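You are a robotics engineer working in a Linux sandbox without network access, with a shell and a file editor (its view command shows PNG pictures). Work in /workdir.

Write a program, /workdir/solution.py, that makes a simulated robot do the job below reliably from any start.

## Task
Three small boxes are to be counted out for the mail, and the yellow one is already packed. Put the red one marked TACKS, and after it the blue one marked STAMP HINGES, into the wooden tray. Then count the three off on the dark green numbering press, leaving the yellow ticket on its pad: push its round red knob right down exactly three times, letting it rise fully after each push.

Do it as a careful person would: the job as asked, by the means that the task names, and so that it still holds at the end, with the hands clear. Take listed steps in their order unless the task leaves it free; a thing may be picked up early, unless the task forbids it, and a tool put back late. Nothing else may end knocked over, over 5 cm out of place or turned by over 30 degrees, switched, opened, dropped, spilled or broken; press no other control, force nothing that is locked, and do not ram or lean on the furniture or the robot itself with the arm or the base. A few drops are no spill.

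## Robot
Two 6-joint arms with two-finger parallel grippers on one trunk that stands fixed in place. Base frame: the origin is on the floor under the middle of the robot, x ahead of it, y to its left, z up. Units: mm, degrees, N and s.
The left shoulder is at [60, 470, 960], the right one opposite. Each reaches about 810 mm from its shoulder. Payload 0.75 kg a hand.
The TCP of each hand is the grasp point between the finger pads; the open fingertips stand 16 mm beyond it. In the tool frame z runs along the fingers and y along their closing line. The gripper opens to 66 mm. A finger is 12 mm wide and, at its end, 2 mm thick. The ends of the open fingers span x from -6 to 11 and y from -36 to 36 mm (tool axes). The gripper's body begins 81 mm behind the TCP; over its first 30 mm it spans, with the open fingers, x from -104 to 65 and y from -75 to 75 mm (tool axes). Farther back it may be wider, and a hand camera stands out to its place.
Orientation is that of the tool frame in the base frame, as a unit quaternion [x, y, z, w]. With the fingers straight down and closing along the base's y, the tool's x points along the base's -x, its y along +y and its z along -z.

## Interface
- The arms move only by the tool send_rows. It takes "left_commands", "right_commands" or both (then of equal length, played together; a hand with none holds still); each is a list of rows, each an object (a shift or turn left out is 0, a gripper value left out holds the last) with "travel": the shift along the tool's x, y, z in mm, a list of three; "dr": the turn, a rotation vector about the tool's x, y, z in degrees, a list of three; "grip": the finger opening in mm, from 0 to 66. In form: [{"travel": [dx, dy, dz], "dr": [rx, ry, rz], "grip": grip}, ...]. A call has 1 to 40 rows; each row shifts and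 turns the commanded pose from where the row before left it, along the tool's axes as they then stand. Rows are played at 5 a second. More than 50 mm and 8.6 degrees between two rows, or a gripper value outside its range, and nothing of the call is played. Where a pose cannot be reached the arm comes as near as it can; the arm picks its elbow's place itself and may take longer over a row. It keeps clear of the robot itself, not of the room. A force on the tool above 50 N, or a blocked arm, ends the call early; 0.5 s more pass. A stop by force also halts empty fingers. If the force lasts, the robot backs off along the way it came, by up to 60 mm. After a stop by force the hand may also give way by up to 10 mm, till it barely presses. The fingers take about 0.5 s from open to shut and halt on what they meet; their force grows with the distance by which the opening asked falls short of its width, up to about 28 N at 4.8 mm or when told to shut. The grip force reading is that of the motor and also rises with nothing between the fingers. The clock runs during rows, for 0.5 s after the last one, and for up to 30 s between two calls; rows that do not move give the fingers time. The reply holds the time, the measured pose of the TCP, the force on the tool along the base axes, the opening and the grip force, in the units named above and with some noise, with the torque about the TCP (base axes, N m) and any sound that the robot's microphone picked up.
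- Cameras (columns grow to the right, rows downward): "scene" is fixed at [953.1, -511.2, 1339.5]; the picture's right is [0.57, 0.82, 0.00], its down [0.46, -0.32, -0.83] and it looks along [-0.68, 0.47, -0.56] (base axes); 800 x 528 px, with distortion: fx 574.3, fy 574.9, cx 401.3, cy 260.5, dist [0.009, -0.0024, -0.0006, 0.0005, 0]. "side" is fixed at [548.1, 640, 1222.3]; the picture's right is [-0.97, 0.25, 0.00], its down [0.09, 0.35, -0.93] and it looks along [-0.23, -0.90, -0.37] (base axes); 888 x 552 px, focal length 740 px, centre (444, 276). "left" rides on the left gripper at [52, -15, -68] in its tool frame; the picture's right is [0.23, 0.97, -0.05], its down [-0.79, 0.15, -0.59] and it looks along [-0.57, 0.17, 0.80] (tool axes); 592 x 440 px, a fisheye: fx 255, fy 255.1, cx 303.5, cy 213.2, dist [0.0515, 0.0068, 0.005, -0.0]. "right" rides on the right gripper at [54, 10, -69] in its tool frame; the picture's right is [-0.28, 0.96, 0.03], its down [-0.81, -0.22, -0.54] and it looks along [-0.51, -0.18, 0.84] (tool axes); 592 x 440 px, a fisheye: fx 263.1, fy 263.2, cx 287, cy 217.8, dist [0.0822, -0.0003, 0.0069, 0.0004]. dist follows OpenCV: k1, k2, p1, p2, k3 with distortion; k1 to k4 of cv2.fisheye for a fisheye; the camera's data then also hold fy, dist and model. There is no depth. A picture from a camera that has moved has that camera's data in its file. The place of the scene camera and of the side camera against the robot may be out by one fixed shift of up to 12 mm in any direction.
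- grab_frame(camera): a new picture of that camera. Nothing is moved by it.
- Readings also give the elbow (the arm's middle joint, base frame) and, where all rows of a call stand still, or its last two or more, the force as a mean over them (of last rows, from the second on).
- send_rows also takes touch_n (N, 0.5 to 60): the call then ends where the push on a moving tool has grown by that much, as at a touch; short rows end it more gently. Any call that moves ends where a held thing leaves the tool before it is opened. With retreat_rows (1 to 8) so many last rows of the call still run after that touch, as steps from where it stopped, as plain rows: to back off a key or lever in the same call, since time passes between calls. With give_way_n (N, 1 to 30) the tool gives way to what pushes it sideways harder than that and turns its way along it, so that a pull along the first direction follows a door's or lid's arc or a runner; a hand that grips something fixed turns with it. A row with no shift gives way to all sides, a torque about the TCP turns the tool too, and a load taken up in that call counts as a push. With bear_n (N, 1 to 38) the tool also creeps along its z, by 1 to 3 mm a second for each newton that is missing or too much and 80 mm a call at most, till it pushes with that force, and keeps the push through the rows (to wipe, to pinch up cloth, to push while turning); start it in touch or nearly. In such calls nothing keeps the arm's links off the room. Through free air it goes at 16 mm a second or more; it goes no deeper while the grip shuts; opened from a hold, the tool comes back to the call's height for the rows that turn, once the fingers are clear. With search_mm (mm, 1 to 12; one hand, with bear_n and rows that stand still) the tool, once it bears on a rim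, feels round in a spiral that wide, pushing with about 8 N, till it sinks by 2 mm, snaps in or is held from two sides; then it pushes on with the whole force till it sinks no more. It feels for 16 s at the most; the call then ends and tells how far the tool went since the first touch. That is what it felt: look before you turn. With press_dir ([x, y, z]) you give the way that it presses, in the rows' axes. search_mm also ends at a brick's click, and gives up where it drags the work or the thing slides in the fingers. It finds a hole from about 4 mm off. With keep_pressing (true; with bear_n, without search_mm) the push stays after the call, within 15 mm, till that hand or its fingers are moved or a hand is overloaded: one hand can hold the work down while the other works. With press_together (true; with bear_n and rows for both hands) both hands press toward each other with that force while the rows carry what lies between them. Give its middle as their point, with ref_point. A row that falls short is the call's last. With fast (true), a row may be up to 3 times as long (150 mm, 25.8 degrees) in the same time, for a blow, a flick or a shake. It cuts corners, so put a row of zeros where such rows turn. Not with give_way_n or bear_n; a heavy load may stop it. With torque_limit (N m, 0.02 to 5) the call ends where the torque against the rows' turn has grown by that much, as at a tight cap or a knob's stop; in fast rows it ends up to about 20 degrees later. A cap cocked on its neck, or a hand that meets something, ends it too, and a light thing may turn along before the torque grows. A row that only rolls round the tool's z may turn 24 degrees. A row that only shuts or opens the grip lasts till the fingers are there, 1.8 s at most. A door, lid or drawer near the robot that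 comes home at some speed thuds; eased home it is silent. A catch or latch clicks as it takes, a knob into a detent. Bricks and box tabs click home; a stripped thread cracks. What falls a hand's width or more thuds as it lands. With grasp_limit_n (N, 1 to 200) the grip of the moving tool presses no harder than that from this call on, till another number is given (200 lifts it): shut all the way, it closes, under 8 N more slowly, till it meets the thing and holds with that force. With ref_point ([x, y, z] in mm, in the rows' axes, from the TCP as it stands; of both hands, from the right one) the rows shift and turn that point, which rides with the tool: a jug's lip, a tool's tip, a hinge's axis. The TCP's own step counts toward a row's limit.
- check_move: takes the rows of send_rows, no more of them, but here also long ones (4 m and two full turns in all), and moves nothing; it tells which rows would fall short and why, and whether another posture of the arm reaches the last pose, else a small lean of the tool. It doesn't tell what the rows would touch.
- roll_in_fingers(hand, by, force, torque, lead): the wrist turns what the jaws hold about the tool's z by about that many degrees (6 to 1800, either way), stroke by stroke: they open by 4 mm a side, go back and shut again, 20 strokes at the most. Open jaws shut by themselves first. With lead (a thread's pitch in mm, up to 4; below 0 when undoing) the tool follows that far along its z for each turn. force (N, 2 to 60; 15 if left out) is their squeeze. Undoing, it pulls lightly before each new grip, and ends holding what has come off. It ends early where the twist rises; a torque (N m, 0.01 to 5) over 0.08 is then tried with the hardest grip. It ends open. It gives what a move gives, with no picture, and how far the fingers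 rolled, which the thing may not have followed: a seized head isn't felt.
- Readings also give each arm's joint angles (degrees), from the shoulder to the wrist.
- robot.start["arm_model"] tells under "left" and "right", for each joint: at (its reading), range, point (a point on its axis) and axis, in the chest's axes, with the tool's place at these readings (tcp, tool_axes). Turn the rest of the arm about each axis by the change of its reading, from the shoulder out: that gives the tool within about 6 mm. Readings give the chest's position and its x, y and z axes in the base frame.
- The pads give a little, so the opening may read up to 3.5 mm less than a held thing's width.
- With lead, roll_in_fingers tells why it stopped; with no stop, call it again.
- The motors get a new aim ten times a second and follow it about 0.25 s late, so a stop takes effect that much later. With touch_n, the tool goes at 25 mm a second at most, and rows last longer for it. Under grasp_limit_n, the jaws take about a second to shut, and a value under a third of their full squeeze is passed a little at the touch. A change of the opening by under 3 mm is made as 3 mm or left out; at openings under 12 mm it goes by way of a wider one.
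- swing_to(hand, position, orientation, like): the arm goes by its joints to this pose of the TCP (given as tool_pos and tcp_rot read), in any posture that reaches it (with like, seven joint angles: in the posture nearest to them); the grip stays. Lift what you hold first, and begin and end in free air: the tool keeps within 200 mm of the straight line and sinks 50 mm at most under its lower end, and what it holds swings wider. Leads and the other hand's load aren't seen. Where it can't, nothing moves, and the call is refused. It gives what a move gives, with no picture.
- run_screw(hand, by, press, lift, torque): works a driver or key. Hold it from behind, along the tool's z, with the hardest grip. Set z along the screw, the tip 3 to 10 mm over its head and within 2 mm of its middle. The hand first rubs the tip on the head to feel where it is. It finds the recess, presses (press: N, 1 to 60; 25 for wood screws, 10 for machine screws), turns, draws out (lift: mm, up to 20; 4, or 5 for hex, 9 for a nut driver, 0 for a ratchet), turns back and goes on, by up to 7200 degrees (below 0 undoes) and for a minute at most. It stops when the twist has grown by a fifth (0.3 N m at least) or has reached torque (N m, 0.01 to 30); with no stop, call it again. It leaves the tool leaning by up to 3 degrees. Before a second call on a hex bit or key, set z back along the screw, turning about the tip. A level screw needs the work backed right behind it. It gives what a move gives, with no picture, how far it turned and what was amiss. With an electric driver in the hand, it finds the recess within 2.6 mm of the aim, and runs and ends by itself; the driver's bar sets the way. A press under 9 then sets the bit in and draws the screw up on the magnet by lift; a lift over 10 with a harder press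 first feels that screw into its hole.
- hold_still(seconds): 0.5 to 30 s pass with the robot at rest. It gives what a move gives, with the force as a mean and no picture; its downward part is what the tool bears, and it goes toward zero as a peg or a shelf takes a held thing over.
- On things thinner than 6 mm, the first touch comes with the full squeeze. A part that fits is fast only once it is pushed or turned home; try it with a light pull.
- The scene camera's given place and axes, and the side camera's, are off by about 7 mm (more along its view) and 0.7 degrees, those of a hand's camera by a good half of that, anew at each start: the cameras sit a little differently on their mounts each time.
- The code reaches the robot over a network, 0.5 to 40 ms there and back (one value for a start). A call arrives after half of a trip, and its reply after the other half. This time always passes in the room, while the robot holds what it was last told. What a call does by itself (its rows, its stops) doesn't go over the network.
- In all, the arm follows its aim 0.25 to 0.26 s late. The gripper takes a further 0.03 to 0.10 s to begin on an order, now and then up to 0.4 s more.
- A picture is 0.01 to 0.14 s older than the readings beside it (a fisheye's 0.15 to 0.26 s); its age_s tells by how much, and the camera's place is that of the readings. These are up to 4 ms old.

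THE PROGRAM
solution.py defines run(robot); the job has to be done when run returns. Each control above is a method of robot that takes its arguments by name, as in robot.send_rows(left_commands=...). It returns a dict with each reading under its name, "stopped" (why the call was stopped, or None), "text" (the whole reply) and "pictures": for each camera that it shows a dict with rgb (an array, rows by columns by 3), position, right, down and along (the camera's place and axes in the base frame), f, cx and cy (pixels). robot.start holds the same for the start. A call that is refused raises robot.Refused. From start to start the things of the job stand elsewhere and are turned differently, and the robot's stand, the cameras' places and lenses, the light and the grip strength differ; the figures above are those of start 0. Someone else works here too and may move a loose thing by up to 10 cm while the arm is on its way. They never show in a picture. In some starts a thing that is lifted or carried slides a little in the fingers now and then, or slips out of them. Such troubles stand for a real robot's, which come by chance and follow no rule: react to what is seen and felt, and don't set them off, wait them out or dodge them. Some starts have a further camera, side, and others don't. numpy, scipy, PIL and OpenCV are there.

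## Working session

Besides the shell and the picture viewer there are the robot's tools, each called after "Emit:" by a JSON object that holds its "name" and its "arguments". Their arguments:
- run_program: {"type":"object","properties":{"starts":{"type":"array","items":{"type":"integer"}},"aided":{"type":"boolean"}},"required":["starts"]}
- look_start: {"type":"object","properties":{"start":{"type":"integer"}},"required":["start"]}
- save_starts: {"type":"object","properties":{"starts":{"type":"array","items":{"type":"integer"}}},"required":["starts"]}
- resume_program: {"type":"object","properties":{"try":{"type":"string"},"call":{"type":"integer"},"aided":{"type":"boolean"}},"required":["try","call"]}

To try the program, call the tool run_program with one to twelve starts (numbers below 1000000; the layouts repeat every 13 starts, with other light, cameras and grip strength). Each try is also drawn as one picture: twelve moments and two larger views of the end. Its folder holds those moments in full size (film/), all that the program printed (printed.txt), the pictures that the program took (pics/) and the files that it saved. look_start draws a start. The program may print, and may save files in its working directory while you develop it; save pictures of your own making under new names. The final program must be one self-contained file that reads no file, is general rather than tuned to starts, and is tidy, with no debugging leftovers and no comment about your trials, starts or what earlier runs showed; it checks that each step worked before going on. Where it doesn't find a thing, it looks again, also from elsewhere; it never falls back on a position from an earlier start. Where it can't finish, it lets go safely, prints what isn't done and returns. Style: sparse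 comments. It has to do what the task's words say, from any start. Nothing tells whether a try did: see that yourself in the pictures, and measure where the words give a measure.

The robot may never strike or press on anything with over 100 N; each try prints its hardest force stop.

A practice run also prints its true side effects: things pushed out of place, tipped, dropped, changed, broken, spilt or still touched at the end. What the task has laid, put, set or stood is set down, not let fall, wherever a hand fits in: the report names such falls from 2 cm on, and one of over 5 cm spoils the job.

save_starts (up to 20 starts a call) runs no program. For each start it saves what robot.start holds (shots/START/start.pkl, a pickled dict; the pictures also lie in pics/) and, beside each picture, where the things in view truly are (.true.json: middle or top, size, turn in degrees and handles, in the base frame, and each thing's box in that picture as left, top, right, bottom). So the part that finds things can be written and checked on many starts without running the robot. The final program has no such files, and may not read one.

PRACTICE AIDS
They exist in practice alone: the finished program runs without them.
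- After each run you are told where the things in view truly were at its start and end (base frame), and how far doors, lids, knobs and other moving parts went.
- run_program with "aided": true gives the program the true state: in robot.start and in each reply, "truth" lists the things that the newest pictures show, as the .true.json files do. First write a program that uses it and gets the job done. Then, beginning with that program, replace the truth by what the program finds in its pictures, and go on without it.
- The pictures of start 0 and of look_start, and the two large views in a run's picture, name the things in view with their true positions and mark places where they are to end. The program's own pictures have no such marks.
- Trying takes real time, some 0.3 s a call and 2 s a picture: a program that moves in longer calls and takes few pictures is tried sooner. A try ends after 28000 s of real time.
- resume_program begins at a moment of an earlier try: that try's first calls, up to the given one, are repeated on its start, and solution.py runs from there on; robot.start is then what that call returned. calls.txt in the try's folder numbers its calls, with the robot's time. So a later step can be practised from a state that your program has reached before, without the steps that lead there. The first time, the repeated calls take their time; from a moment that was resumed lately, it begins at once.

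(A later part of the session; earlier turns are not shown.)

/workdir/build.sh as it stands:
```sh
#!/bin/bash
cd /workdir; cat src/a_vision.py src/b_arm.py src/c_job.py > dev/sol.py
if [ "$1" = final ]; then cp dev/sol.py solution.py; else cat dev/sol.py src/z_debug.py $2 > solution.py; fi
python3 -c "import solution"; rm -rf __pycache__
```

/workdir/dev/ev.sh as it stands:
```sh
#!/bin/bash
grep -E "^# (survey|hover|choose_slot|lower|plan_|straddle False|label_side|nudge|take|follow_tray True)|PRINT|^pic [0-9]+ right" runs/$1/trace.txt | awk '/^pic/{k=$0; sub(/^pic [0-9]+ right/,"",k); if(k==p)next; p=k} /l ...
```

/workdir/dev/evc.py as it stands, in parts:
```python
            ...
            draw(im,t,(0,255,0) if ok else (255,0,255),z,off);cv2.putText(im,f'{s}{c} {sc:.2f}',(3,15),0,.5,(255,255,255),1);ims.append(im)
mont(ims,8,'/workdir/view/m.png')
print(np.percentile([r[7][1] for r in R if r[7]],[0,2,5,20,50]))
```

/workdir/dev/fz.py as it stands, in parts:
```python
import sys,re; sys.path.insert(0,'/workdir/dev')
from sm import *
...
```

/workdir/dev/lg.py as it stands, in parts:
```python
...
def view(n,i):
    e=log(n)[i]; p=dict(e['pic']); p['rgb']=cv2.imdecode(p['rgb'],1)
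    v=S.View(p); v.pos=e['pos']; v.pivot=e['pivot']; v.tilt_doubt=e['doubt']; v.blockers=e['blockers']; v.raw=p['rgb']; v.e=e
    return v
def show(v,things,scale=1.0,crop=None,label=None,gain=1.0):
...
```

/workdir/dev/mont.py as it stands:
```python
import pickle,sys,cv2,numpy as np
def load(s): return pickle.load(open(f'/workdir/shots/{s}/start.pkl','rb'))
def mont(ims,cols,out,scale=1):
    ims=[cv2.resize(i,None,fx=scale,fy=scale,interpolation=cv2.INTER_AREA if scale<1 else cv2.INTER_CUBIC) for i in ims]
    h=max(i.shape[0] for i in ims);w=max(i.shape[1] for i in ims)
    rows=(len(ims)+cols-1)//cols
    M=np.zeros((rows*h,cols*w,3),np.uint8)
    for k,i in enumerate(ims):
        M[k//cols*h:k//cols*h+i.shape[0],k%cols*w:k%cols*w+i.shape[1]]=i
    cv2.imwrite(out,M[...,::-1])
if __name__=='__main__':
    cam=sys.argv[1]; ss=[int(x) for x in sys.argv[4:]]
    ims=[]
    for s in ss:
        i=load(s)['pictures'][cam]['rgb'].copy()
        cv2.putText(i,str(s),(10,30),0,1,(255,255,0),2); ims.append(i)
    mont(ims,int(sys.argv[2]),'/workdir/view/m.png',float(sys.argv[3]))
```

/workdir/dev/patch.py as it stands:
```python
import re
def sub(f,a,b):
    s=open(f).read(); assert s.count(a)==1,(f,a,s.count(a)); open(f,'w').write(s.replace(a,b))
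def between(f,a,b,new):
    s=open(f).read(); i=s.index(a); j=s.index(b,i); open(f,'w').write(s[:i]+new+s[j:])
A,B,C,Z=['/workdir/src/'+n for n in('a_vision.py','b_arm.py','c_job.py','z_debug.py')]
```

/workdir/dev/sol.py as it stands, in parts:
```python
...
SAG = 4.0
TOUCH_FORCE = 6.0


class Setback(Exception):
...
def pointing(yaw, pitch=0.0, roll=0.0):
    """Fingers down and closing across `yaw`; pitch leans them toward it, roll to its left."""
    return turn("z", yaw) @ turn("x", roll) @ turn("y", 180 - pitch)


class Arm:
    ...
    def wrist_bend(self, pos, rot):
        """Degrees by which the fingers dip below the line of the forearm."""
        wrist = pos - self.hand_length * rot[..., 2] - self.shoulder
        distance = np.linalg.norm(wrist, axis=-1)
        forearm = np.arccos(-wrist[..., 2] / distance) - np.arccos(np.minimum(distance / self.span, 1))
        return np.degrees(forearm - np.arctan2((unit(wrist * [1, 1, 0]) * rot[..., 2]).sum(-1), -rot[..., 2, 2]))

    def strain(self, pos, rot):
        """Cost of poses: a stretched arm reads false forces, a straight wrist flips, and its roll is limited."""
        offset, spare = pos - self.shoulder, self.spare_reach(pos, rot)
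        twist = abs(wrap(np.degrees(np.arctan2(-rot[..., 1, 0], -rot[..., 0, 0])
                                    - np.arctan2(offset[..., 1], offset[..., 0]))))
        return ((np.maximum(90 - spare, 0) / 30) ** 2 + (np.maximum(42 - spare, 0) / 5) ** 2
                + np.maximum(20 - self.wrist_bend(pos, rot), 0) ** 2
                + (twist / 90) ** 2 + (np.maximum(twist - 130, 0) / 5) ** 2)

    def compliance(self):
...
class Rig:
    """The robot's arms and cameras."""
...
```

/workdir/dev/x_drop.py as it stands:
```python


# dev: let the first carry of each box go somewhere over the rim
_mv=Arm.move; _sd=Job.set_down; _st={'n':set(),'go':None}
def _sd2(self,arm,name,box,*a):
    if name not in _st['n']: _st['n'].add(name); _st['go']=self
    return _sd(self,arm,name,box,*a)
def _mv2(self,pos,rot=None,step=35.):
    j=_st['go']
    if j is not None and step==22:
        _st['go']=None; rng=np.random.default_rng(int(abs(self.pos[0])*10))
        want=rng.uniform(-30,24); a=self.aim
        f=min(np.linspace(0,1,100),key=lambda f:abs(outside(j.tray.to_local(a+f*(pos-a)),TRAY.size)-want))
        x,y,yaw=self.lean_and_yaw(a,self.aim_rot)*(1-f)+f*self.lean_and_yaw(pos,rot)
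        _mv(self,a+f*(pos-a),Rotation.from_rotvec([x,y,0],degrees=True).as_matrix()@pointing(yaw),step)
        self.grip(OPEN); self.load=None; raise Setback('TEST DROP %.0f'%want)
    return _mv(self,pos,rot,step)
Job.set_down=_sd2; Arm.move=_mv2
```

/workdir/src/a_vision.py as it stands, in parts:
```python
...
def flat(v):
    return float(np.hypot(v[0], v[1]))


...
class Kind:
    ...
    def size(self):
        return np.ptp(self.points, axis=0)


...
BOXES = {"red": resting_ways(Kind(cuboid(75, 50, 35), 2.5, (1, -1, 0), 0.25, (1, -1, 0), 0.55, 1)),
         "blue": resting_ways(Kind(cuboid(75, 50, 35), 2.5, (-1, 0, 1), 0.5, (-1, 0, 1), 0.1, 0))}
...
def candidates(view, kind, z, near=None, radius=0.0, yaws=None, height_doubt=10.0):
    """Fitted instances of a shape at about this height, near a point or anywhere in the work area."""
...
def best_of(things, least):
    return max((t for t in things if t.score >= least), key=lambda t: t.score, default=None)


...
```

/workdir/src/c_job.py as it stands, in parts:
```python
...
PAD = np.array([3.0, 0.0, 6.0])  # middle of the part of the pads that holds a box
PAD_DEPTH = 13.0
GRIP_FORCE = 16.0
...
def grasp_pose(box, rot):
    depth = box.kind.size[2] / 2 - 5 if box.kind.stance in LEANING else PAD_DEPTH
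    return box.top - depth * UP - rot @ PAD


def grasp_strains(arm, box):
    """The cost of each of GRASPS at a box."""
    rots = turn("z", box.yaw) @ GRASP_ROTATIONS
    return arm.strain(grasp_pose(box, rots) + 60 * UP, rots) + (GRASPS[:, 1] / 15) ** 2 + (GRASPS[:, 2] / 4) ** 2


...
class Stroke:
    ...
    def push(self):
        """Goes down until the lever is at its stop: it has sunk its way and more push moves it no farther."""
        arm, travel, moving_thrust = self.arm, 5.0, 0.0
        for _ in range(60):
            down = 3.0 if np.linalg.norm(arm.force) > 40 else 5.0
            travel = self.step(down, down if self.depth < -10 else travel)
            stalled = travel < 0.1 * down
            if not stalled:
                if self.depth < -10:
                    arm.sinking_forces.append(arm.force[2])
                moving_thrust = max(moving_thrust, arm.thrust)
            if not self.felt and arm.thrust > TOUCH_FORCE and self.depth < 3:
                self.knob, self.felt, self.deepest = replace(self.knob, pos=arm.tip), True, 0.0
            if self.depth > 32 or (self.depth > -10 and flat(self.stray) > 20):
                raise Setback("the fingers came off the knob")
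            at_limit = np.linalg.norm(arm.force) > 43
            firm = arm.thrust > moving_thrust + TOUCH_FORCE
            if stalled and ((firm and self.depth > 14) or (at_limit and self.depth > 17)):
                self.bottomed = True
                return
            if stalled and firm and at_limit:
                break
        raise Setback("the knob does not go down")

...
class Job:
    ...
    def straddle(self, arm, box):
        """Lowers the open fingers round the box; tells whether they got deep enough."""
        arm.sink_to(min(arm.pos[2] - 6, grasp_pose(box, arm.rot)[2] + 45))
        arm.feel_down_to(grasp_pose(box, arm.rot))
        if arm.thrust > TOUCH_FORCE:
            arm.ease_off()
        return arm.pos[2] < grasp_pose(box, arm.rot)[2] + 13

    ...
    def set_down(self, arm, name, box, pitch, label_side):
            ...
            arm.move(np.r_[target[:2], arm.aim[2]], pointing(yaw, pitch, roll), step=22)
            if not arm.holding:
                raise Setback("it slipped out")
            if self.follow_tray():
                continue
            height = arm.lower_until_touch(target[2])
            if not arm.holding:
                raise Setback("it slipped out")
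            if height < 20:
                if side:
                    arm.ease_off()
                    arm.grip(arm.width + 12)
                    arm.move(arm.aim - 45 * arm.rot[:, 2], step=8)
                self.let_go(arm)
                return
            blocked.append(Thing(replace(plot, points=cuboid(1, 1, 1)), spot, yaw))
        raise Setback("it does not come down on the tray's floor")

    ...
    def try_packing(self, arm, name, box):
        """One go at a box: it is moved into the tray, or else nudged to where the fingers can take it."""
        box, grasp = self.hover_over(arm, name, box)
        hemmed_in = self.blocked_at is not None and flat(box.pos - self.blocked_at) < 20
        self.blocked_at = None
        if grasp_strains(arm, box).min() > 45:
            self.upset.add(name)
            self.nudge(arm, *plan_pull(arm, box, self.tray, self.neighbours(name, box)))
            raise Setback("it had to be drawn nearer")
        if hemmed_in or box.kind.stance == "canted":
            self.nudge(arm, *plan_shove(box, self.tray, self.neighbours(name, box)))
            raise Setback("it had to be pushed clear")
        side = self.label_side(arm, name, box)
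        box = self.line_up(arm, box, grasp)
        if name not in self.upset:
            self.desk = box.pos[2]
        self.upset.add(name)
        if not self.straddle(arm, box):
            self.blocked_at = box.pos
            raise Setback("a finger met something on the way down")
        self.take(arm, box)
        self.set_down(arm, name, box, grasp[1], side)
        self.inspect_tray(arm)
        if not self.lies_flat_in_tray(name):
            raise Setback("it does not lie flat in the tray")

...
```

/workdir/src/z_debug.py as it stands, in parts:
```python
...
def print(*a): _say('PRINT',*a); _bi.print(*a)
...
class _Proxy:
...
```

```bash
cd /workdir && python3 - <<'E'
import sys; sys.path.insert(0,'/workdir/dev')
from patch import *
sub(C,"PAD_DEPTH = 13.0","PAD_DEPTH = 15.0")
sub(C,"grasp_pose(box, arm.rot)[2] + 13","grasp_pose(box, arm.rot)[2] + PAD_DEPTH")
sub(C,"            if height < 20:\n","            if height < 28:  # it may have slid down in the fingers; a rim or a box is higher still\n")
sub(C,"if not self.felt and arm.thrust > TOUCH_FORCE and self.depth < 3:","if not self.felt and arm.thrust > TOUCH_FORCE and travel < 0.3 * down and self.depth < 10:")
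sub(C,"if stalled and ((firm and self.depth > 14) or (at_limit and self.depth > 17)):","if stalled and ((firm and self.depth > (14 if self.felt else 10)) or (at_limit and self.depth > 17)):")
E
cat > dev/x_body.py <<'E'


def run(robot):
    import re
    rig=Rig(_Proxy(robot)); a=rig.arms['right']; out=[]
    for y in (-400,-250,-100,30):
      for z in (750,830,900):
        line=[]
        for name,rot in (('y0',pointing(0)),('y90',pointing(90)),('y-60',pointing(-60)),('y140',pointing(140)),('p25',pointing(0,25)),('r45',pointing(90,0,-45))):
            p=np.array([450.,y,z]); R0=Rotation.from_matrix(a.aim_rot)
            rows=[{'travel':R0.inv().apply(p-a.aim).tolist(),'dr':(R0.inv()*Rotation.from_matrix(rot)).as_rotvec(degrees=True).tolist()}]
            rows+=[{'travel':(rot.T@[-10,0,0]).tolist()}]*33
            t=robot.check_move(right_commands=rows)['text']; out.append(t)
            m=re.search(r'rows? (\d+)',t); line.append(f"{name}:{450-10*(int(m[1])-1) if m else '-'}{'b' if 'body' in t else ''}")
        _bi.print(y,z,*line)
    open('texts.txt','w').write('\n'.join(out))
E
./build.sh dev dev/x_body.py
```

```text
(no output)
```

Emit:
{"name": "run_program", "arguments": {"starts": [102], "aided": true}}

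```text
start 102: the program ran to its end; ended at 3 s after 72 calls; force stops 0; side effects: none; picture: runs/016_start102/film.png
truly, at the start (base frame, mm): supply box middle [297.0, -353.0, 743.0], turned 9.0 degrees; outgoing mail tray top [351.0, -70.0, 729.0], turned -173.0 degrees; supply box middle [505.0, -276.0, 743.0], turned -1.0 degrees; numbering press knob middle [359.0, 196.0, 800.0], turned to -0.0 degrees (shut 0.0, open 18.0); supply box middle [384.0, 30.0, 747.0], turned -173.0 degrees; outgoing mail tray middle [351.0, -70.0, 743.0], turned -173.0 degrees; lot ticket middle [329.0, 195.0, 738.0], turned -178.0 degrees; numbering press middle [362.0, 196.0, 768.0], turned -88.0 degrees; china bell middle [646.0, -204.0, 775.0], turned 23.0 degrees; receipt card middle [526.0, 91.0, 726.0], turned -62.0 degrees; ink pad middle [558.0, -81.0, 732.0], turned -50.0 degrees
truly, at the end (base frame, mm): supply box middle [297.0, -353.0, 743.0], turned 9.0 degrees; outgoing mail tray top [351.0, -70.0, 729.0], turned -173.0 degrees; supply box middle [505.0, -276.0, 743.0], turned -1.0 degrees; numbering press knob middle [359.0, 196.0, 800.0], turned to -0.0 degrees (shut 0.0, open 18.0); supply box middle [384.0, 30.0, 747.0], turned -173.0 degrees; outgoing mail tray middle [351.0, -70.0, 743.0], turned -173.0 degrees; lot ticket middle [329.0, 195.0, 738.0], turned -178.0 degrees; numbering press middle [362.0, 196.0, 768.0], turned -88.0 degrees; china bell middle [646.0, -204.0, 775.0], turned 23.0 degrees; receipt card middle [526.0, 91.0, 726.0], turned -62.0 degrees; ink pad middle [558.0, -81.0, 732.0], turned -50.0 degrees
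truly, parts that move: numbering press knob turns from 0 (shut) to 18 (open) degrees: -0 at the start, -0 to -0 on the way, -0 at the end
-400 750 y0:230b y90:240b y-60:240b y140:230b p25:270 r45:310b
-400 830 y0:180b y90:210b y-60:210b y140:210b p25:220b r45:280b
-400 900 y0:160b y90:180b y-60:180b y140:170b p25:170b r45:240b
-250 750 y0:230b y90:240b y-60:240b y140:230b p25:260b r45:300b
-250 830 y0:180b y90:210b y-60:210b y140:200b p25:180b r45:270b
-250 900 y0:- y90:- y-60:- y140:- p25:- r45:-
-100 750 y0:230b y90:240b y-60:240b y140:230b p25:260b r45:300b
-100 830 y0:180b y90:210b y-60:210b y140:200b p25:180b r45:270b
-100 900 y0:- y90:- y-60:- y140:- p25:- r45:-
30 750 y0:450 y90:450 y-60:450 y140:450 p25:260b r45:300b
30 830 y0:450 y90:450 y-60:450 y140:450 p25:450 r45:450
30 900 y0:450 y90:450 y-60:450 y140:450 p25:450 r45:450
```

```bash
cd /workdir && export OMP_NUM_THREADS=1; python3 - <<'E'
import sys; sys.path.insert(0,'/workdir/dev')
from patch import *
sub(B,'''                + np.maximum(20 - self.wrist_bend(pos, rot), 0) ** 2
''','''                + np.maximum(20 - self.wrist_bend(pos, rot), 0) ** 2
                + (np.maximum(TRUNK_CLEARANCE - (pos - 100 * rot[..., 2])[..., 0], 0) / 10) ** 2
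''')
sub(B,'''"""Cost of poses: a stretched arm reads false forces, a straight wrist flips, and its roll is limited."""''','''"""Cost of poses near a limit: arm stretched, wrist straight, hand at the trunk, wrist rolled far."""''')
sub(B,"TOUCH_FORCE = 6.0\n","TOUCH_FORCE = 6.0\nTRUNK_CLEARANCE = 275.0\n")
sub(C,"        if grasp_strains(arm, box).min() > 45:","        if flat(box.pos - arm.shoulder) > arm.span and grasp_strains(arm, box).min() > 45:")
E
./build.sh; python3 - <<'E'
import json,glob,numpy as np
j=json.load(open(glob.glob('shots/6/pics/*scene.true.json')[0])); print(str(j)[:700])
rows=[]
for s in range(60):
    T={}
    for f in glob.glob(f'shots/{s}/pics/*.true.json'):
        j=json.load(open(f))
        for t in (j if isinstance(j,list) else j.get('things',[])):
            if 'centre' in t: T[(t['name'],tuple(t['centre']))]=t
    B=[t for t in T.values() if t['name']=='supply box']
    desk=min(b['centre'][2] for b in B)-17.5
    for t in T.values():
        c=t['centre']; top=c[2]+t['size'][2]/2-desk
        if 'press' not in t['name'] and 55<top<400 and 200<c[0]<800 and -600<c[1]<500 and c[2]>desk: rows.append((s%13,s,t['name'],c[:2],t['size'],t['yaw']))
for r in sorted(rows): 
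    if r[3][1]<0: print(*r)
E
```

```text
{'time_s': 0.0, 'things': [{'name': 'supply box', 'centre': [425.0, -307.0, 740.0], 'size': [75.0, 50.0, 35.0], 'yaw': -161.0, 'tilt': 0, 'foot_top_z': [722.0, 757.0], 'box': [293, 447, 359, 508]}, {'name': 'outgoing mail tray', 'top': [385.0, -26.0, 726.0], 'size': [188.0, 248.0], 'yaw': -180.0}, {'name': 'supply box', 'centre': [310.0, -364.0, 740.0], 'size': [75.0, 50.0, 35.0], 'yaw': 150.0, 'tilt': 0, 'foot_top_z': [722.0, 757.0], 'box': [213, 423, 262, 493]}, {'name': 'numbering press knob', 'centre': [411.0, 203.0, 797.0], 'handles': [[423.0, 203.0, 858.0]], 'moves': 'turns', 'axis': [-0.04, -1.0, 0.0], 'pivot': [477.0, 201.0, 797.0], 'now': -0.0, 'shut_open': [0.0, 18.0], 'box': [497,Traceback (most recent call last):
  File "<stdin>", line 13, in <module>
KeyError: 'size'
```

```bash
cd /workdir && export OMP_NUM_THREADS=1; cat > dev/clut.py <<'E'
import json,glob,numpy as np
def things(s):
    T={}
    for f in sorted(glob.glob(f'/workdir/shots/{s}/pics/*.true.json'),key=lambda f:'scene' not in f):
        for t in json.load(open(f))['things']:
            if 'centre' in t and 'size' in t: T[(t['name'],tuple(t['centre']))]=t
    B=[t for t in T.values() if t['name']=='supply box']
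    desk=min(b['centre'][2] for b in B)-17.5
    return list(T.values()),[b for b in B if b['centre'][2]<desk+19],desk
if __name__=='__main__':
    rows=[]
    for s in range(60):
        T,B,desk=things(s)
        for t in T:
            c=t['centre']; top=t['foot_top_z'][1]-desk
            d=min(np.hypot(*np.subtract(b['centre'],c)[:2]) for b in B)
            if 'press' not in t['name'] and 55<top<400 and d<260 and c[2]>desk: rows.append((s%13,s,t['name'],[int(x) for x in c[:2]+t['size']],int(d)))
    for r in sorted(rows): print(*r)
E
python3 dev/clut.py
```

```text
0 13 china bell [696, -330, 66, 66, 106] 160
0 26 china bell [696, -330, 66, 66, 106] 160
4 30 boxed video tape [663, -400, 27, 106, 190] 186
4 56 boxed video tape [663, -400, 27, 106, 190] 186
4 56 dish soap [714, -247, 78, 50, 225] 221
6 6 book [653, -305, 44, 155, 235] 228
6 19 book [653, -305, 44, 155, 235] 227
6 32 book [653, -305, 44, 155, 235] 227
6 45 book [653, -305, 44, 155, 235] 227
6 58 book [653, -305, 44, 155, 235] 227
8 21 greeting card pack [767, -434, 100, 17, 129] 183
11 24 china bell [645, -205, 64, 64, 99] 156
11 37 china bell [645, -205, 64, 64, 99] 156
11 50 china bell [645, -205, 64, 64, 99] 156
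```

```bash
cd /workdir && sed -i 's/rng.uniform(-30,24)/rng.uniform(-22,14)/' dev/x_drop.py && ./build.sh dev dev/x_drop.py
```

```text
(no output)
```

Emit:
{"name": "run_program", "arguments": {"starts": [120,121,122,123,124,125,126,127], "aided": true}}

```text
start 120: the program ran to its end; ended at 505 s after 426 calls; force stops 0; side effects: none; picture: runs/017_start120/film.png
truly, at the start (base frame, mm): supply box middle [348.0, -383.0, 745.0], turned -121.0 degrees; outgoing mail tray top [433.0, -163.0, 732.0], turned -166.0 degrees; supply box middle [595.0, -327.0, 745.0], turned -9.0 degrees; numbering press knob middle [473.0, 102.0, 803.0], turned to -0.0 degrees (shut 0.0, open 18.0); supply box middle [454.0, -60.0, 749.0], turned -166.0 degrees; lot ticket middle [443.0, 103.0, 741.0], turned 178.0 degrees; outgoing mail tray middle [433.0, -163.0, 745.0], turned -166.0 degrees; numbering press middle [477.0, 102.0, 771.0], turned -92.0 degrees
truly, at the end (base frame, mm): supply box middle [400.0, -129.0, 749.0], turned -167.0 degrees; outgoing mail tray top [432.0, -167.0, 732.0], turned -167.0 degrees; supply box middle [463.0, -207.0, 749.0], turned 13.0 degrees; numbering press knob middle [473.0, 102.0, 803.0], turned to -0.0 degrees (shut 0.0, open 18.0); outgoing mail tray middle [432.0, -167.0, 745.0], turned -167.0 degrees; bookplate card middle [596.0, 419.0, 729.0], turned -94.0 degrees; lot ticket middle [444.0, 103.0, 741.0], turned 178.0 degrees
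truly, parts that move: numbering press knob turns from 0 (shut) to 18 (open) degrees: -0 at the start, -0 to 16.8 on the way, -0 at the end; desk right top drawer slides from 0 (shut) to 360 (open) mm: 0 at the start, 0 to 0 on the way, 0 at the end; desk right second drawer slides from 0 (shut) to 360 (open) mm: 0 at the start, 0 to 0 on the way, 0 at the end; postal scale tare key slides from 0 (shut) to 3 (open) mm: -0 at the start, -0 to -0 on the way, -0 at the end; postage printer print key slides from 0 (shut) to 3 (open) mm: -0 at the start, -0 to -0 on the way, -0 at the end
red box: TEST DROP -18
red box: it keeps changing its place
red box: it keeps changing its place
red box: it keeps changing its place
red box: it keeps changing its place
red box: it keeps changing its place
red box: it keeps changing its place
blue box: TEST DROP 2
Done: both boxes packed and the knob pushed three times.

start 121: the program ran to its end; ended at 351 s after 318 calls; force stops 0; side effects: none; picture: runs/017_start121/film.png
truly, at the start (base frame, mm): supply box middle [386.0, -344.0, 756.0], turned 39.0 degrees; outgoing mail tray top [415.0, -105.0, 742.0], turned -172.0 degrees; supply box middle [501.0, -308.0, 756.0], turned -68.0 degrees; numbering press knob middle [435.0, 157.0, 813.0], turned to -0.0 degrees (shut 0.0, open 18.0); supply box middle [446.0, -5.0, 760.0], turned -172.0 degrees; lot ticket middle [406.0, 156.0, 751.0], turned -178.0 degrees; outgoing mail tray middle [415.0, -105.0, 756.0], turned -172.0 degrees; numbering press middle [439.0, 157.0, 781.0], turned -88.0 degrees; receipt card middle [571.0, 48.0, 739.0], turned -91.0 degrees; ink pad middle [615.0, -151.0, 745.0], turned -61.0 degrees; boxed video tape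 middle [726.0, -87.0, 833.0], turned 99.0 degrees; small parcel middle [649.0, 241.0, 768.0], turned -89.0 degrees
truly, at the end (base frame, mm): supply box middle [346.0, -68.0, 760.0], turned 92.0 degrees; outgoing mail tray top [404.0, -108.0, 742.0], turned -171.0 degrees; supply box middle [416.0, -145.0, 760.0], turned 69.0 degrees; numbering press knob middle [435.0, 157.0, 813.0], turned to -0.0 degrees (shut 0.0, open 18.0); bookplate card middle [518.0, 444.0, 739.0], turned -148.0 degrees; lot ticket middle [406.0, 156.0, 751.0], turned -178.0 degrees; numbering press middle [439.0, 157.0, 781.0], turned -88.0 degrees; boxed video tape middle [663.0, -400.0, 833.0], turned -111.0 degrees; outgoing mail tray middle [404.0, -108.0, 756.0], turned -171.0 degrees
truly, parts that move: numbering press knob turns from 0 (shut) to 18 (open) degrees: -0 at the start, -0 to 16.8 on the way, -0 at the end; desk right top drawer slides from 0 (shut) to 360 (open) mm: 34.2 at the start, 34.2 to 34.2 on the way, 34.2 at the end; desk right second drawer slides from 0 (shut) to 360 (open) mm: 0 at the start, 0 to 0 on the way, 0 at the end
red box: TEST DROP 12
blue box: TEST DROP 8
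blue box: stopped in row 6 (right hand): the held thing left the tool; the commanded pose is now the measured one
Done: both boxes packed and the knob pushed three times.

start 122: the program ran to its end; ended at 370 s after 357 calls; force stops 0; side effects: none; picture: runs/017_start122/film.png
truly, at the start (base frame, mm): supply box middle [639.0, -257.0, 739.0], turned -81.0 degrees; outgoing mail tray top [460.0, -96.0, 726.0], turned 179.0 degrees; supply box middle [499.0, -349.0, 739.0], turned -72.0 degrees; numbering press knob middle [466.0, 178.0, 797.0], turned to -0.0 degrees (shut 0.0, open 18.0); outgoing mail tray middle [460.0, -96.0, 739.0], turned 179.0 degrees; lot ticket middle [439.0, 166.0, 735.0], turned -156.0 degrees; supply box middle [507.0, -2.0, 743.0], turned 179.0 degrees; numbering press middle [470.0, 179.0, 765.0], turned -66.0 degrees
truly, at the end (base frame, mm): supply box middle [434.0, -71.0, 743.0], turned -131.0 degrees; outgoing mail tray top [447.0, -95.0, 726.0], turned 179.0 degrees; supply box middle [451.0, -152.0, 743.0], turned -85.0 degrees; numbering press knob middle [466.0, 174.0, 797.0], turned to -0.0 degrees (shut 0.0, open 18.0); bookplate card middle [558.0, 440.0, 723.0], turned -67.0 degrees; lot ticket middle [440.0, 162.0, 735.0], turned -155.0 degrees; numbering press middle [470.0, 176.0, 765.0], turned -65.0 degrees
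truly, parts that move: numbering press knob turns from 0 (shut) to 18 (open) degrees: -0 at the start, -0 to 16.8 on the way, -0 at the end; desk right top drawer slides from 0 (shut) to 360 (open) mm: 0 at the start, 0 to 0 on the way, 0 at the end; postage printer print key slides from 0 (shut) to 3 (open) mm: -0 at the start, -0 to -0 on the way, -0 at the end; postal scale tare key slides from 0 (shut) to 3 (open) mm: -0 at the start, -0 to -0 on the way, -0 at the end; desk right second drawer slides from 0 (shut) to 360 (open) mm: 37.4 at the start, 37.4 to 37.4 on the way, 37.4 at the end
red box: stopped in row 5 (right hand): the held thing left the tool; the commanded pose is now the measured one
red box: TEST DROP 12
blue box: TEST DROP -17
Done: both boxes packed and the knob pushed three times.

start 123: the program ran to its end; ended at 301 s after 280 calls; force stops 0; side effects: none; picture: runs/017_start123/film.png
truly, at the start (base frame, mm): supply box middle [425.0, -307.0, 740.0], turned -161.0 degrees; outgoing mail tray top [385.0, -26.0, 726.0], turned -180.0 degrees; supply box middle [310.0, -364.0, 740.0], turned 150.0 degrees; numbering press knob middle [411.0, 203.0, 797.0], turned to -0.0 degrees (shut 0.0, open 18.0); supply box middle [429.0, 69.0, 744.0], turned -180.0 degrees; outgoing mail tray middle [385.0, -26.0, 740.0], turned -180.0 degrees; lot ticket middle [381.0, 205.0, 735.0], turned 178.0 degrees; numbering press middle [414.0, 203.0, 765.0], turned -92.0 degrees; receipt card middle [570.0, 79.0, 723.0], turned -69.0 degrees; book middle [653.0, -305.0, 840.0], turned -150.0 degrees; ink pad middle [591.0, -98.0, 729.0], turned -126.0 degrees; small parcel middle [614.0, 273.0, 752.0], turned -106.0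 degrees
truly, at the end (base frame, mm): supply box middle [363.0, -36.0, 744.0], turned -87.0 degrees; outgoing mail tray top [383.0, -22.0, 726.0], turned -180.0 degrees; supply box middle [429.0, -45.0, 744.0], turned -178.0 degrees; numbering press knob middle [413.0, 199.0, 797.0], turned to -0.0 degrees (shut 0.0, open 18.0); lot ticket middle [384.0, 200.0, 735.0], turned 178.0 degrees; numbering press middle [417.0, 199.0, 765.0], turned -92.0 degrees; bookplate card middle [538.0, 464.0, 723.0], turned -65.0 degrees; book middle [653.0, -305.0, 840.0], turned -150.0 degrees; small parcel middle [614.0, 273.0, 752.0], turned -106.0 degrees
truly, parts that move: numbering press knob turns from 0 (shut) to 18 (open) degrees: -0 at the start, -0 to 16.8 on the way, -0 at the end; desk right top drawer slides from 0 (shut) to 360 (open) mm: 0 at the start, 0 to 0 on the way, 0 at the end; desk right second drawer slides from 0 (shut) to 360 (open) mm: 31.9 at the start, 31.9 to 31.9 on the way, 31.9 at the end; postal scale tare key slides from 0 (shut) to 3 (open) mm: -0 at the start, -0 to -0 on the way, -0 at the end
red box: TEST DROP 13
blue box: TEST DROP -17
Done: both boxes packed and the knob pushed three times.

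start 124: the program ran to its end; ended at 714 s after 523 calls; force stops 0; side effects: none; picture: runs/017_start124/film.png
truly, at the start (base frame, mm): supply box middle [336.0, -98.0, 739.0], turned 90.0 degrees; outgoing mail tray top [467.0, 37.0, 725.0], turned -174.0 degrees; supply box middle [423.0, -226.0, 739.0], turned -73.0 degrees; numbering press knob middle [498.0, 285.0, 796.0], turned to -0.0 degrees (shut 0.0, open 18.0); supply box middle [501.0, 136.0, 743.0], turned -174.0 degrees; outgoing mail tray middle [467.0, 37.0, 739.0], turned -174.0 degrees; lot ticket middle [469.0, 279.0, 734.0], turned -168.0 degrees; numbering press middle [502.0, 285.0, 764.0], turned -78.0 degrees; receipt card middle [660.0, 157.0, 722.0], turned -109.0 degrees
truly, at the end (base frame, mm): supply box middle [473.0, -8.0, 743.0], turned 9.0 degrees; outgoing mail tray top [465.0, 36.0, 725.0], turned -174.0 degrees; supply box middle [437.0, 82.0, 743.0], turned -132.0 degrees; numbering press knob middle [498.0, 284.0, 796.0], turned to -0.0 degrees (shut 0.0, open 18.0); lot ticket middle [470.0, 278.0, 734.0], turned -168.0 degrees; numbering press middle [502.0, 285.0, 764.0], turned -78.0 degrees
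truly, parts that move: numbering press knob turns from 0 (shut) to 18 (open) degrees: -0 at the start, -0 to 16.8 on the way, -0 at the end; desk right top drawer slides from 0 (shut) to 360 (open) mm: 0 at the start, 0 to 0 on the way, 0 at the end; desk right second drawer slides from 0 (shut) to 360 (open) mm: 0 at the start, 0 to 0 on the way, 0 at the end; postal scale tare key slides from 0 (shut) to 3 (open) mm: -0 at the start, -0 to -0 on the way, -0 at the end
red box: TEST DROP 7
blue box: TEST DROP -21
blue box: it is not where it was seen
blue box: it is no longer under the hand
blue box: it is no longer under the hand
blue box: it is no longer under the hand
blue box: it is no longer under the hand
blue box: it is no longer under the hand
blue box: it is no longer under the hand
blue box: it is no longer under the hand
Done: both boxes packed and the knob pushed three times.

start 125: the program ran to its end; ended at 285 s after 307 calls; force stops 0; side effects: none; picture: runs/017_start125/film.png
truly, at the start (base frame, mm): supply box middle [634.0, -307.0, 750.0], turned 173.0 degrees; outgoing mail tray top [471.0, -75.0, 737.0], turned 175.0 degrees; supply box middle [441.0, -365.0, 750.0], turned 146.0 degrees; numbering press knob middle [534.0, 163.0, 808.0], turned to -0.0 degrees (shut 0.0, open 18.0); supply box middle [525.0, 15.0, 754.0], turned 175.0 degrees; lot ticket middle [504.0, 165.0, 745.0], turned 176.0 degrees; outgoing mail tray middle [471.0, -75.0, 750.0], turned 175.0 degrees; numbering press middle [537.0, 163.0, 776.0], turned -94.0 degrees; receipt card middle [661.0, 48.0, 733.0], turned -94.0 degrees; cassette case middle [583.0, 362.0, 787.0], turned -94.0 degrees
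truly, at the end (base frame, mm): supply box middle [442.0, -50.0, 754.0], turned -81.0 degrees; outgoing mail tray top [470.0, -76.0, 737.0], turned 174.0 degrees; supply box middle [426.0, -135.0, 754.0], turned -107.0 degrees; numbering press knob middle [538.0, 159.0, 808.0], turned to -0.0 degrees (shut 0.0, open 18.0); cassette case middle [583.0, 362.0, 787.0], turned -94.0 degrees; lot ticket middle [509.0, 161.0, 745.0], turned 177.0 degrees
truly, parts that move: numbering press knob turns from 0 (shut) to 18 (open) degrees: -0 at the start, -0 to 16.8 on the way, -0 at the end; desk right top drawer slides from 0 (shut) to 360 (open) mm: 0 at the start, 0 to 0 on the way, 0 at the end; postage printer print key slides from 0 (shut) to 3 (open) mm: -0 at the start, -0 to -0 on the way, -0 at the end; desk right second drawer slides from 0 (shut) to 360 (open) mm: 0 at the start, 0 to 0 on the way, 0 at the end; postal scale tare key slides from 0 (shut) to 3 (open) mm: -0 at the start, -0 to -0 on the way, -0 at the end
red box: TEST DROP -8
blue box: TEST DROP 5
Done: both boxes packed and the knob pushed three times.

start 126: the program ran to its end; ended at 272 s after 255 calls; force stops 0; side effects: none; picture: runs/017_start126/film.png
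truly, at the start (base frame, mm): supply box middle [320.0, -290.0, 751.0], turned -28.0 degrees; outgoing mail tray top [441.0, -102.0, 738.0], turned 177.0 degrees; supply box middle [571.0, -301.0, 751.0], turned 138.0 degrees; numbering press knob middle [442.0, 149.0, 809.0], turned to -0.0 degrees (shut 0.0, open 18.0); lot ticket middle [413.0, 155.0, 747.0], turned 169.0 degrees; numbering press middle [446.0, 148.0, 777.0], turned -101.0 degrees; supply box middle [491.0, -9.0, 755.0], turned 177.0 degrees; outgoing mail tray middle [441.0, -102.0, 751.0], turned 177.0 degrees
truly, at the end (base frame, mm): supply box middle [427.0, -76.0, 755.0], turned 56.0 degrees; outgoing mail tray top [441.0, -102.0, 738.0], turned 177.0 degrees; supply box middle [468.0, -161.0, 755.0], turned -170.0 degrees; numbering press knob middle [442.0, 149.0, 809.0], turned to -0.0 degrees (shut 0.0, open 18.0); lot ticket middle [413.0, 154.0, 747.0], turned 169.0 degrees; bookplate card middle [574.0, 406.0, 735.0], turned -126.0 degrees; numbering press middle [446.0, 148.0, 777.0], turned -101.0 degrees
truly, parts that move: numbering press knob turns from 0 (shut) to 18 (open) degrees: -0 at the start, -0 to 16.8 on the way, -0 at the end; desk right top drawer slides from 0 (shut) to 360 (open) mm: 0 at the start, 0 to 0 on the way, 0 at the end; desk right second drawer slides from 0 (shut) to 360 (open) mm: 0 at the start, 0 to 0 on the way, 0 at the end; postage printer print key slides from 0 (shut) to 3 (open) mm: -0 at the start, -0 to -0 on the way, -0 at the end
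red box: TEST DROP -7
blue box: TEST DROP -13
Done: both boxes packed and the knob pushed three times.

start 127: the program ran to its end; ended at 346 s after 344 calls; force stops 0; side effects: none; picture: runs/017_start127/film.png
truly, at the start (base frame, mm): supply box middle [352.0, -236.0, 753.0], turned 171.0 degrees; outgoing mail tray top [442.0, -56.0, 740.0], turned 175.0 degrees; supply box middle [567.0, -338.0, 753.0], turned 80.0 degrees; numbering press knob middle [472.0, 209.0, 811.0], turned to -0.0 degrees (shut 0.0, open 18.0); lot ticket middle [455.0, 184.0, 748.0], turned -126.0 degrees; supply box middle [496.0, 35.0, 757.0], turned 175.0 degrees; outgoing mail tray middle [442.0, -56.0, 753.0], turned 175.0 degrees; numbering press middle [474.0, 212.0, 779.0], turned -36.0 degrees; receipt card middle [632.0, 84.0, 736.0], turned -69.0 degrees; void stamp middle [701.0, 122.0, 775.0], turned -98.0 degrees
truly, at the end (base frame, mm): supply box middle [419.0, -91.0, 757.0], turned -99.0 degrees; outgoing mail tray top [442.0, -56.0, 740.0], turned 175.0 degrees; supply box middle [426.0, -9.0, 757.0], turned 151.0 degrees; numbering press knob middle [469.0, 212.0, 811.0], turned to -0.0 degrees (shut 0.0, open 18.0); numbering press middle [471.0, 215.0, 779.0], turned -36.0 degrees; lot ticket middle [452.0, 188.0, 748.0], turned -126.0 degrees; bookplate card middle [540.0, 480.0, 736.0], turned -79.0 degrees
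truly, parts that move: numbering press knob turns from 0 (shut) to 18 (open) degrees: -0 at the start, -0 to 16.8 on the way, -0 at the end; desk right top drawer slides from 0 (shut) to 360 (open) mm: 0 at the start, 0 to 0 on the way, 0 at the end; desk right second drawer slides from 0 (shut) to 360 (open) mm: 0 at the start, 0 to 0 on the way, 0 at the end; postal scale tare key slides from 0 (shut) to 3 (open) mm: -0 at the start, -0 to -0 on the way, -0 at the end
red box: TEST DROP 5
blue box: TEST DROP -6
Done: both boxes packed and the knob pushed three times.
```

```bash
cd /workdir && export OMP_NUM_THREADS=1; dev/ev.sh 017_start120 | grep -vE "take None|choose_slot|h 23f" | sed -n '5,9p;18,24p'; echo; dev/ev.sh 017_start124 | grep -vE "take None|choose_slot|h 23f" | awk '/DROP -21/{p=1} p' | sed -n '1,10p;25,31p'; python3 dev/sm.py 017 | grep -v res | sed -E 's/\[[0-9. ]+\]( \||$)/\1/g; s/k\(\(([0-9.]+)\),\)/k\1/g; s/felt\[[^]]*\]/f/g; s/felt--//g'
```

```text
PRINT red box: TEST DROP -18
pic 14 right [([406, -263, 749], -163, 0), ([595, -327, 745], -9, 0)]
# survey <[ 401 -267 729] yaw 96 s 0.60 h 78p pic 12> 
PRINT red box: it keeps changing its place
# survey <[ 400 -267 725] yaw 15 s 0.90 h 35fL pic 22> 
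PRINT red box: it keeps changing its place
# survey <[ 398 -266 725] yaw 15 s 0.90 h 35fL pic 77> 
# hover_over (<[ 399 -263 730] yaw 16 s 0.81 h 35fL pic 84>,[15 0. 0. ]) 
# lower_until_touch 0 
pic 89 right [([401, -129, 749], -166, 0), ([595, -327, 745], -9, 0)]
# survey <[ 595 -335 724] yaw 171 s 1.00 h 35fL pic 95> 
# hover_over (<[ 590 -326 726] yaw 171 s 0.99 h 35fL pic 96>,[351 10. 0. ]) 

PRINT blue box: TEST DROP -21
pic 39 right [([474, -8, 743], 11, 0), ([424, -73, 769], -107, 15)]
# survey <[424. -59 732] yaw 66 s 0.65 h 59c pic 36> 
PRINT blue box: it is not where it was seen
# survey <[419 -62 737] yaw 135 s 0.61 h 65p pic 48> 
# hover_over (<[436 -59 748] yaw 74 s 0.86 h 35fL pic 55>,[69 30. 0. ]) 
PRINT blue box: it is no longer under the hand
# survey <[425 -52 728] yaw 65 s 0.64 h 59c pic 57> 
# hover_over (<[415 -93 728] yaw 72 s 0.84 h 65p pic 66>,[72 30. 0. ]) 
PRINT blue box: it is no longer under the hand
# hover_over (<[435 -59 744] yaw 74 s 0.82 h 35fL pic 118>,[67 30. 0. ]) 
PRINT blue box: it is no longer under the hand
# survey <[420 -71 732] yaw 132 s 0.71 h 65p pic 121> 
# hover_over (<[411 -87 729] yaw 72 s 0.85 h 65p pic 129>,[71 30. 0. ]) 
# lower_until_touch -14 
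pic 135 right [([473, -8, 743], 9, 0), ([437, 82, 743], -132, 0)]
PRINT Done: both boxes packed and the knob pushed three times.
    3 d19.2 F24 L18 f k16.8 | d19.6 F28 L24 f k16.8 | d19.4 F29 L25 f k16.8
    3 d19.5 F19 L13  k16.8 | d19.3 F18 L11  k16.8 | d19.1 F19 L10  k16.8
    3 d19.1 F42 L35 f k16.8 | d18.8 F41 L36 f k16.8 | d19.1 F41 L34 f k16.8
    3 d19.6 F26 L19  k16.8 | d20.5 F24 L17  k16.8 | d20.5 F23 L16  k16.8
    3 d19.3 F36 L31 f k16.8 | d19.2 F38 L34 f k16.8 | d19.0 F34 L31 f k16.8
    3 d19.7 F42 L36 f k16.8 | d20.0 F40 L36 f k16.8 | d19.8 F41 L36 f k16.8
    3 d19.9 F22 L15 f k16.8 | d20.2 F22 L16  k16.8 | d19.6 F23 L16  k16.8
    3 d19.7 F45 L37  k16.8 | d19.3 F44 L38 f k16.8 | d19.9 F46 L41 f k16.8
```

```bash
cd /workdir && export OMP_NUM_THREADS=1; python3 - <<'E'
import sys; sys.path.insert(0,'dev')
from lg import *
ims=[]
def rep(n,i,name,near,desk,doubts=(3,)):
    v=view(n,i); out=[]
    if v.e['cam']!='right': print(i,'not right'); return
    for d in doubts:
      v.tilt_doubt=d; out=[];al=[]
      for kinds in S.BOXES[name]:
        for k in kinds:
            t=S.best_of(S.candidates(v,k,desk+35*(k.stance=='perched'),np.array(near,float),50),0)
            out.append(f"{k.stance[:2]}{k.size[2]:.0f}:{t.score if t else 0:.2f}"); al+=[t] if t else []
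      print(i,d,*out)
    b=S.best_of(al,0); ims.append(show(v,[b],.8,(300,260),f'{i} {b.kind.stance}'))
for i in (18,19,20): rep('017_start120',i,'red',(400,-265,0),729)
for i in (55,56,67): rep('017_start124',i,'blue',(424,-73,0),724,(3,10))
mont(ims,3,'view/m.png')
E
```

```text
18 3 fl35:0.92 fl35:0.92 ti50:0.77 ti75:0.77 pe35:0.76 pr78:0.62 pr65:0.73 pr65:0.71 pr78:0.71 ca59:0.71 ca59:0.79
19 3 fl35:0.81 fl35:0.81 ti50:0.77 ti75:0.94 pe35:0.75 pr78:0.76 pr65:0.71 pr65:0.88 pr78:0.87 ca59:0.85 ca59:0.86
20 3 fl35:0.78 fl35:0.78 ti50:0.81 ti75:0.72 pe35:0.75 pr78:0.75 pr65:0.65 pr65:0.92 pr78:0.89 ca59:0.88 ca59:0.87
55 3 fl35:0.82 fl35:0.82 ti50:0.78 ti75:0.58 pe35:0.94 pr78:0.70 pr65:0.80 pr65:0.72 pr78:0.62 ca59:0.59 ca59:0.59
55 10 fl35:0.79 fl35:0.79 ti50:0.79 ti75:0.67 pe35:0.99 pr78:0.72 pr65:0.77 pr65:0.99 pr78:0.67 ca59:0.59 ca59:0.71
56 3 fl35:0.44 fl35:0.44 ti50:0.62 ti75:0.63 pe35:0.64 pr78:0.40 pr65:0.46 pr65:0.34 pr78:0.39 ca59:0.36 ca59:0.42
56 10 fl35:0.49 fl35:0.49 ti50:0.65 ti75:0.84 pe35:0.89 pr78:0.39 pr65:0.60 pr65:0.44 pr78:0.45 ca59:0.38 ca59:0.43
67 3 fl35:0.57 fl35:0.57 ti50:0.73 ti75:0.70 pe35:0.68 pr78:0.67 pr65:0.67 pr65:0.66 pr78:0.53 ca59:0.32 ca59:0.33
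67 10 fl35:0.57 fl35:0.57 ti50:0.74 ti75:0.70 pe35:0.87 pr78:0.67 pr65:0.50 pr65:0.68 pr78:0.55 ca59:0.34 ca59:0.35
```

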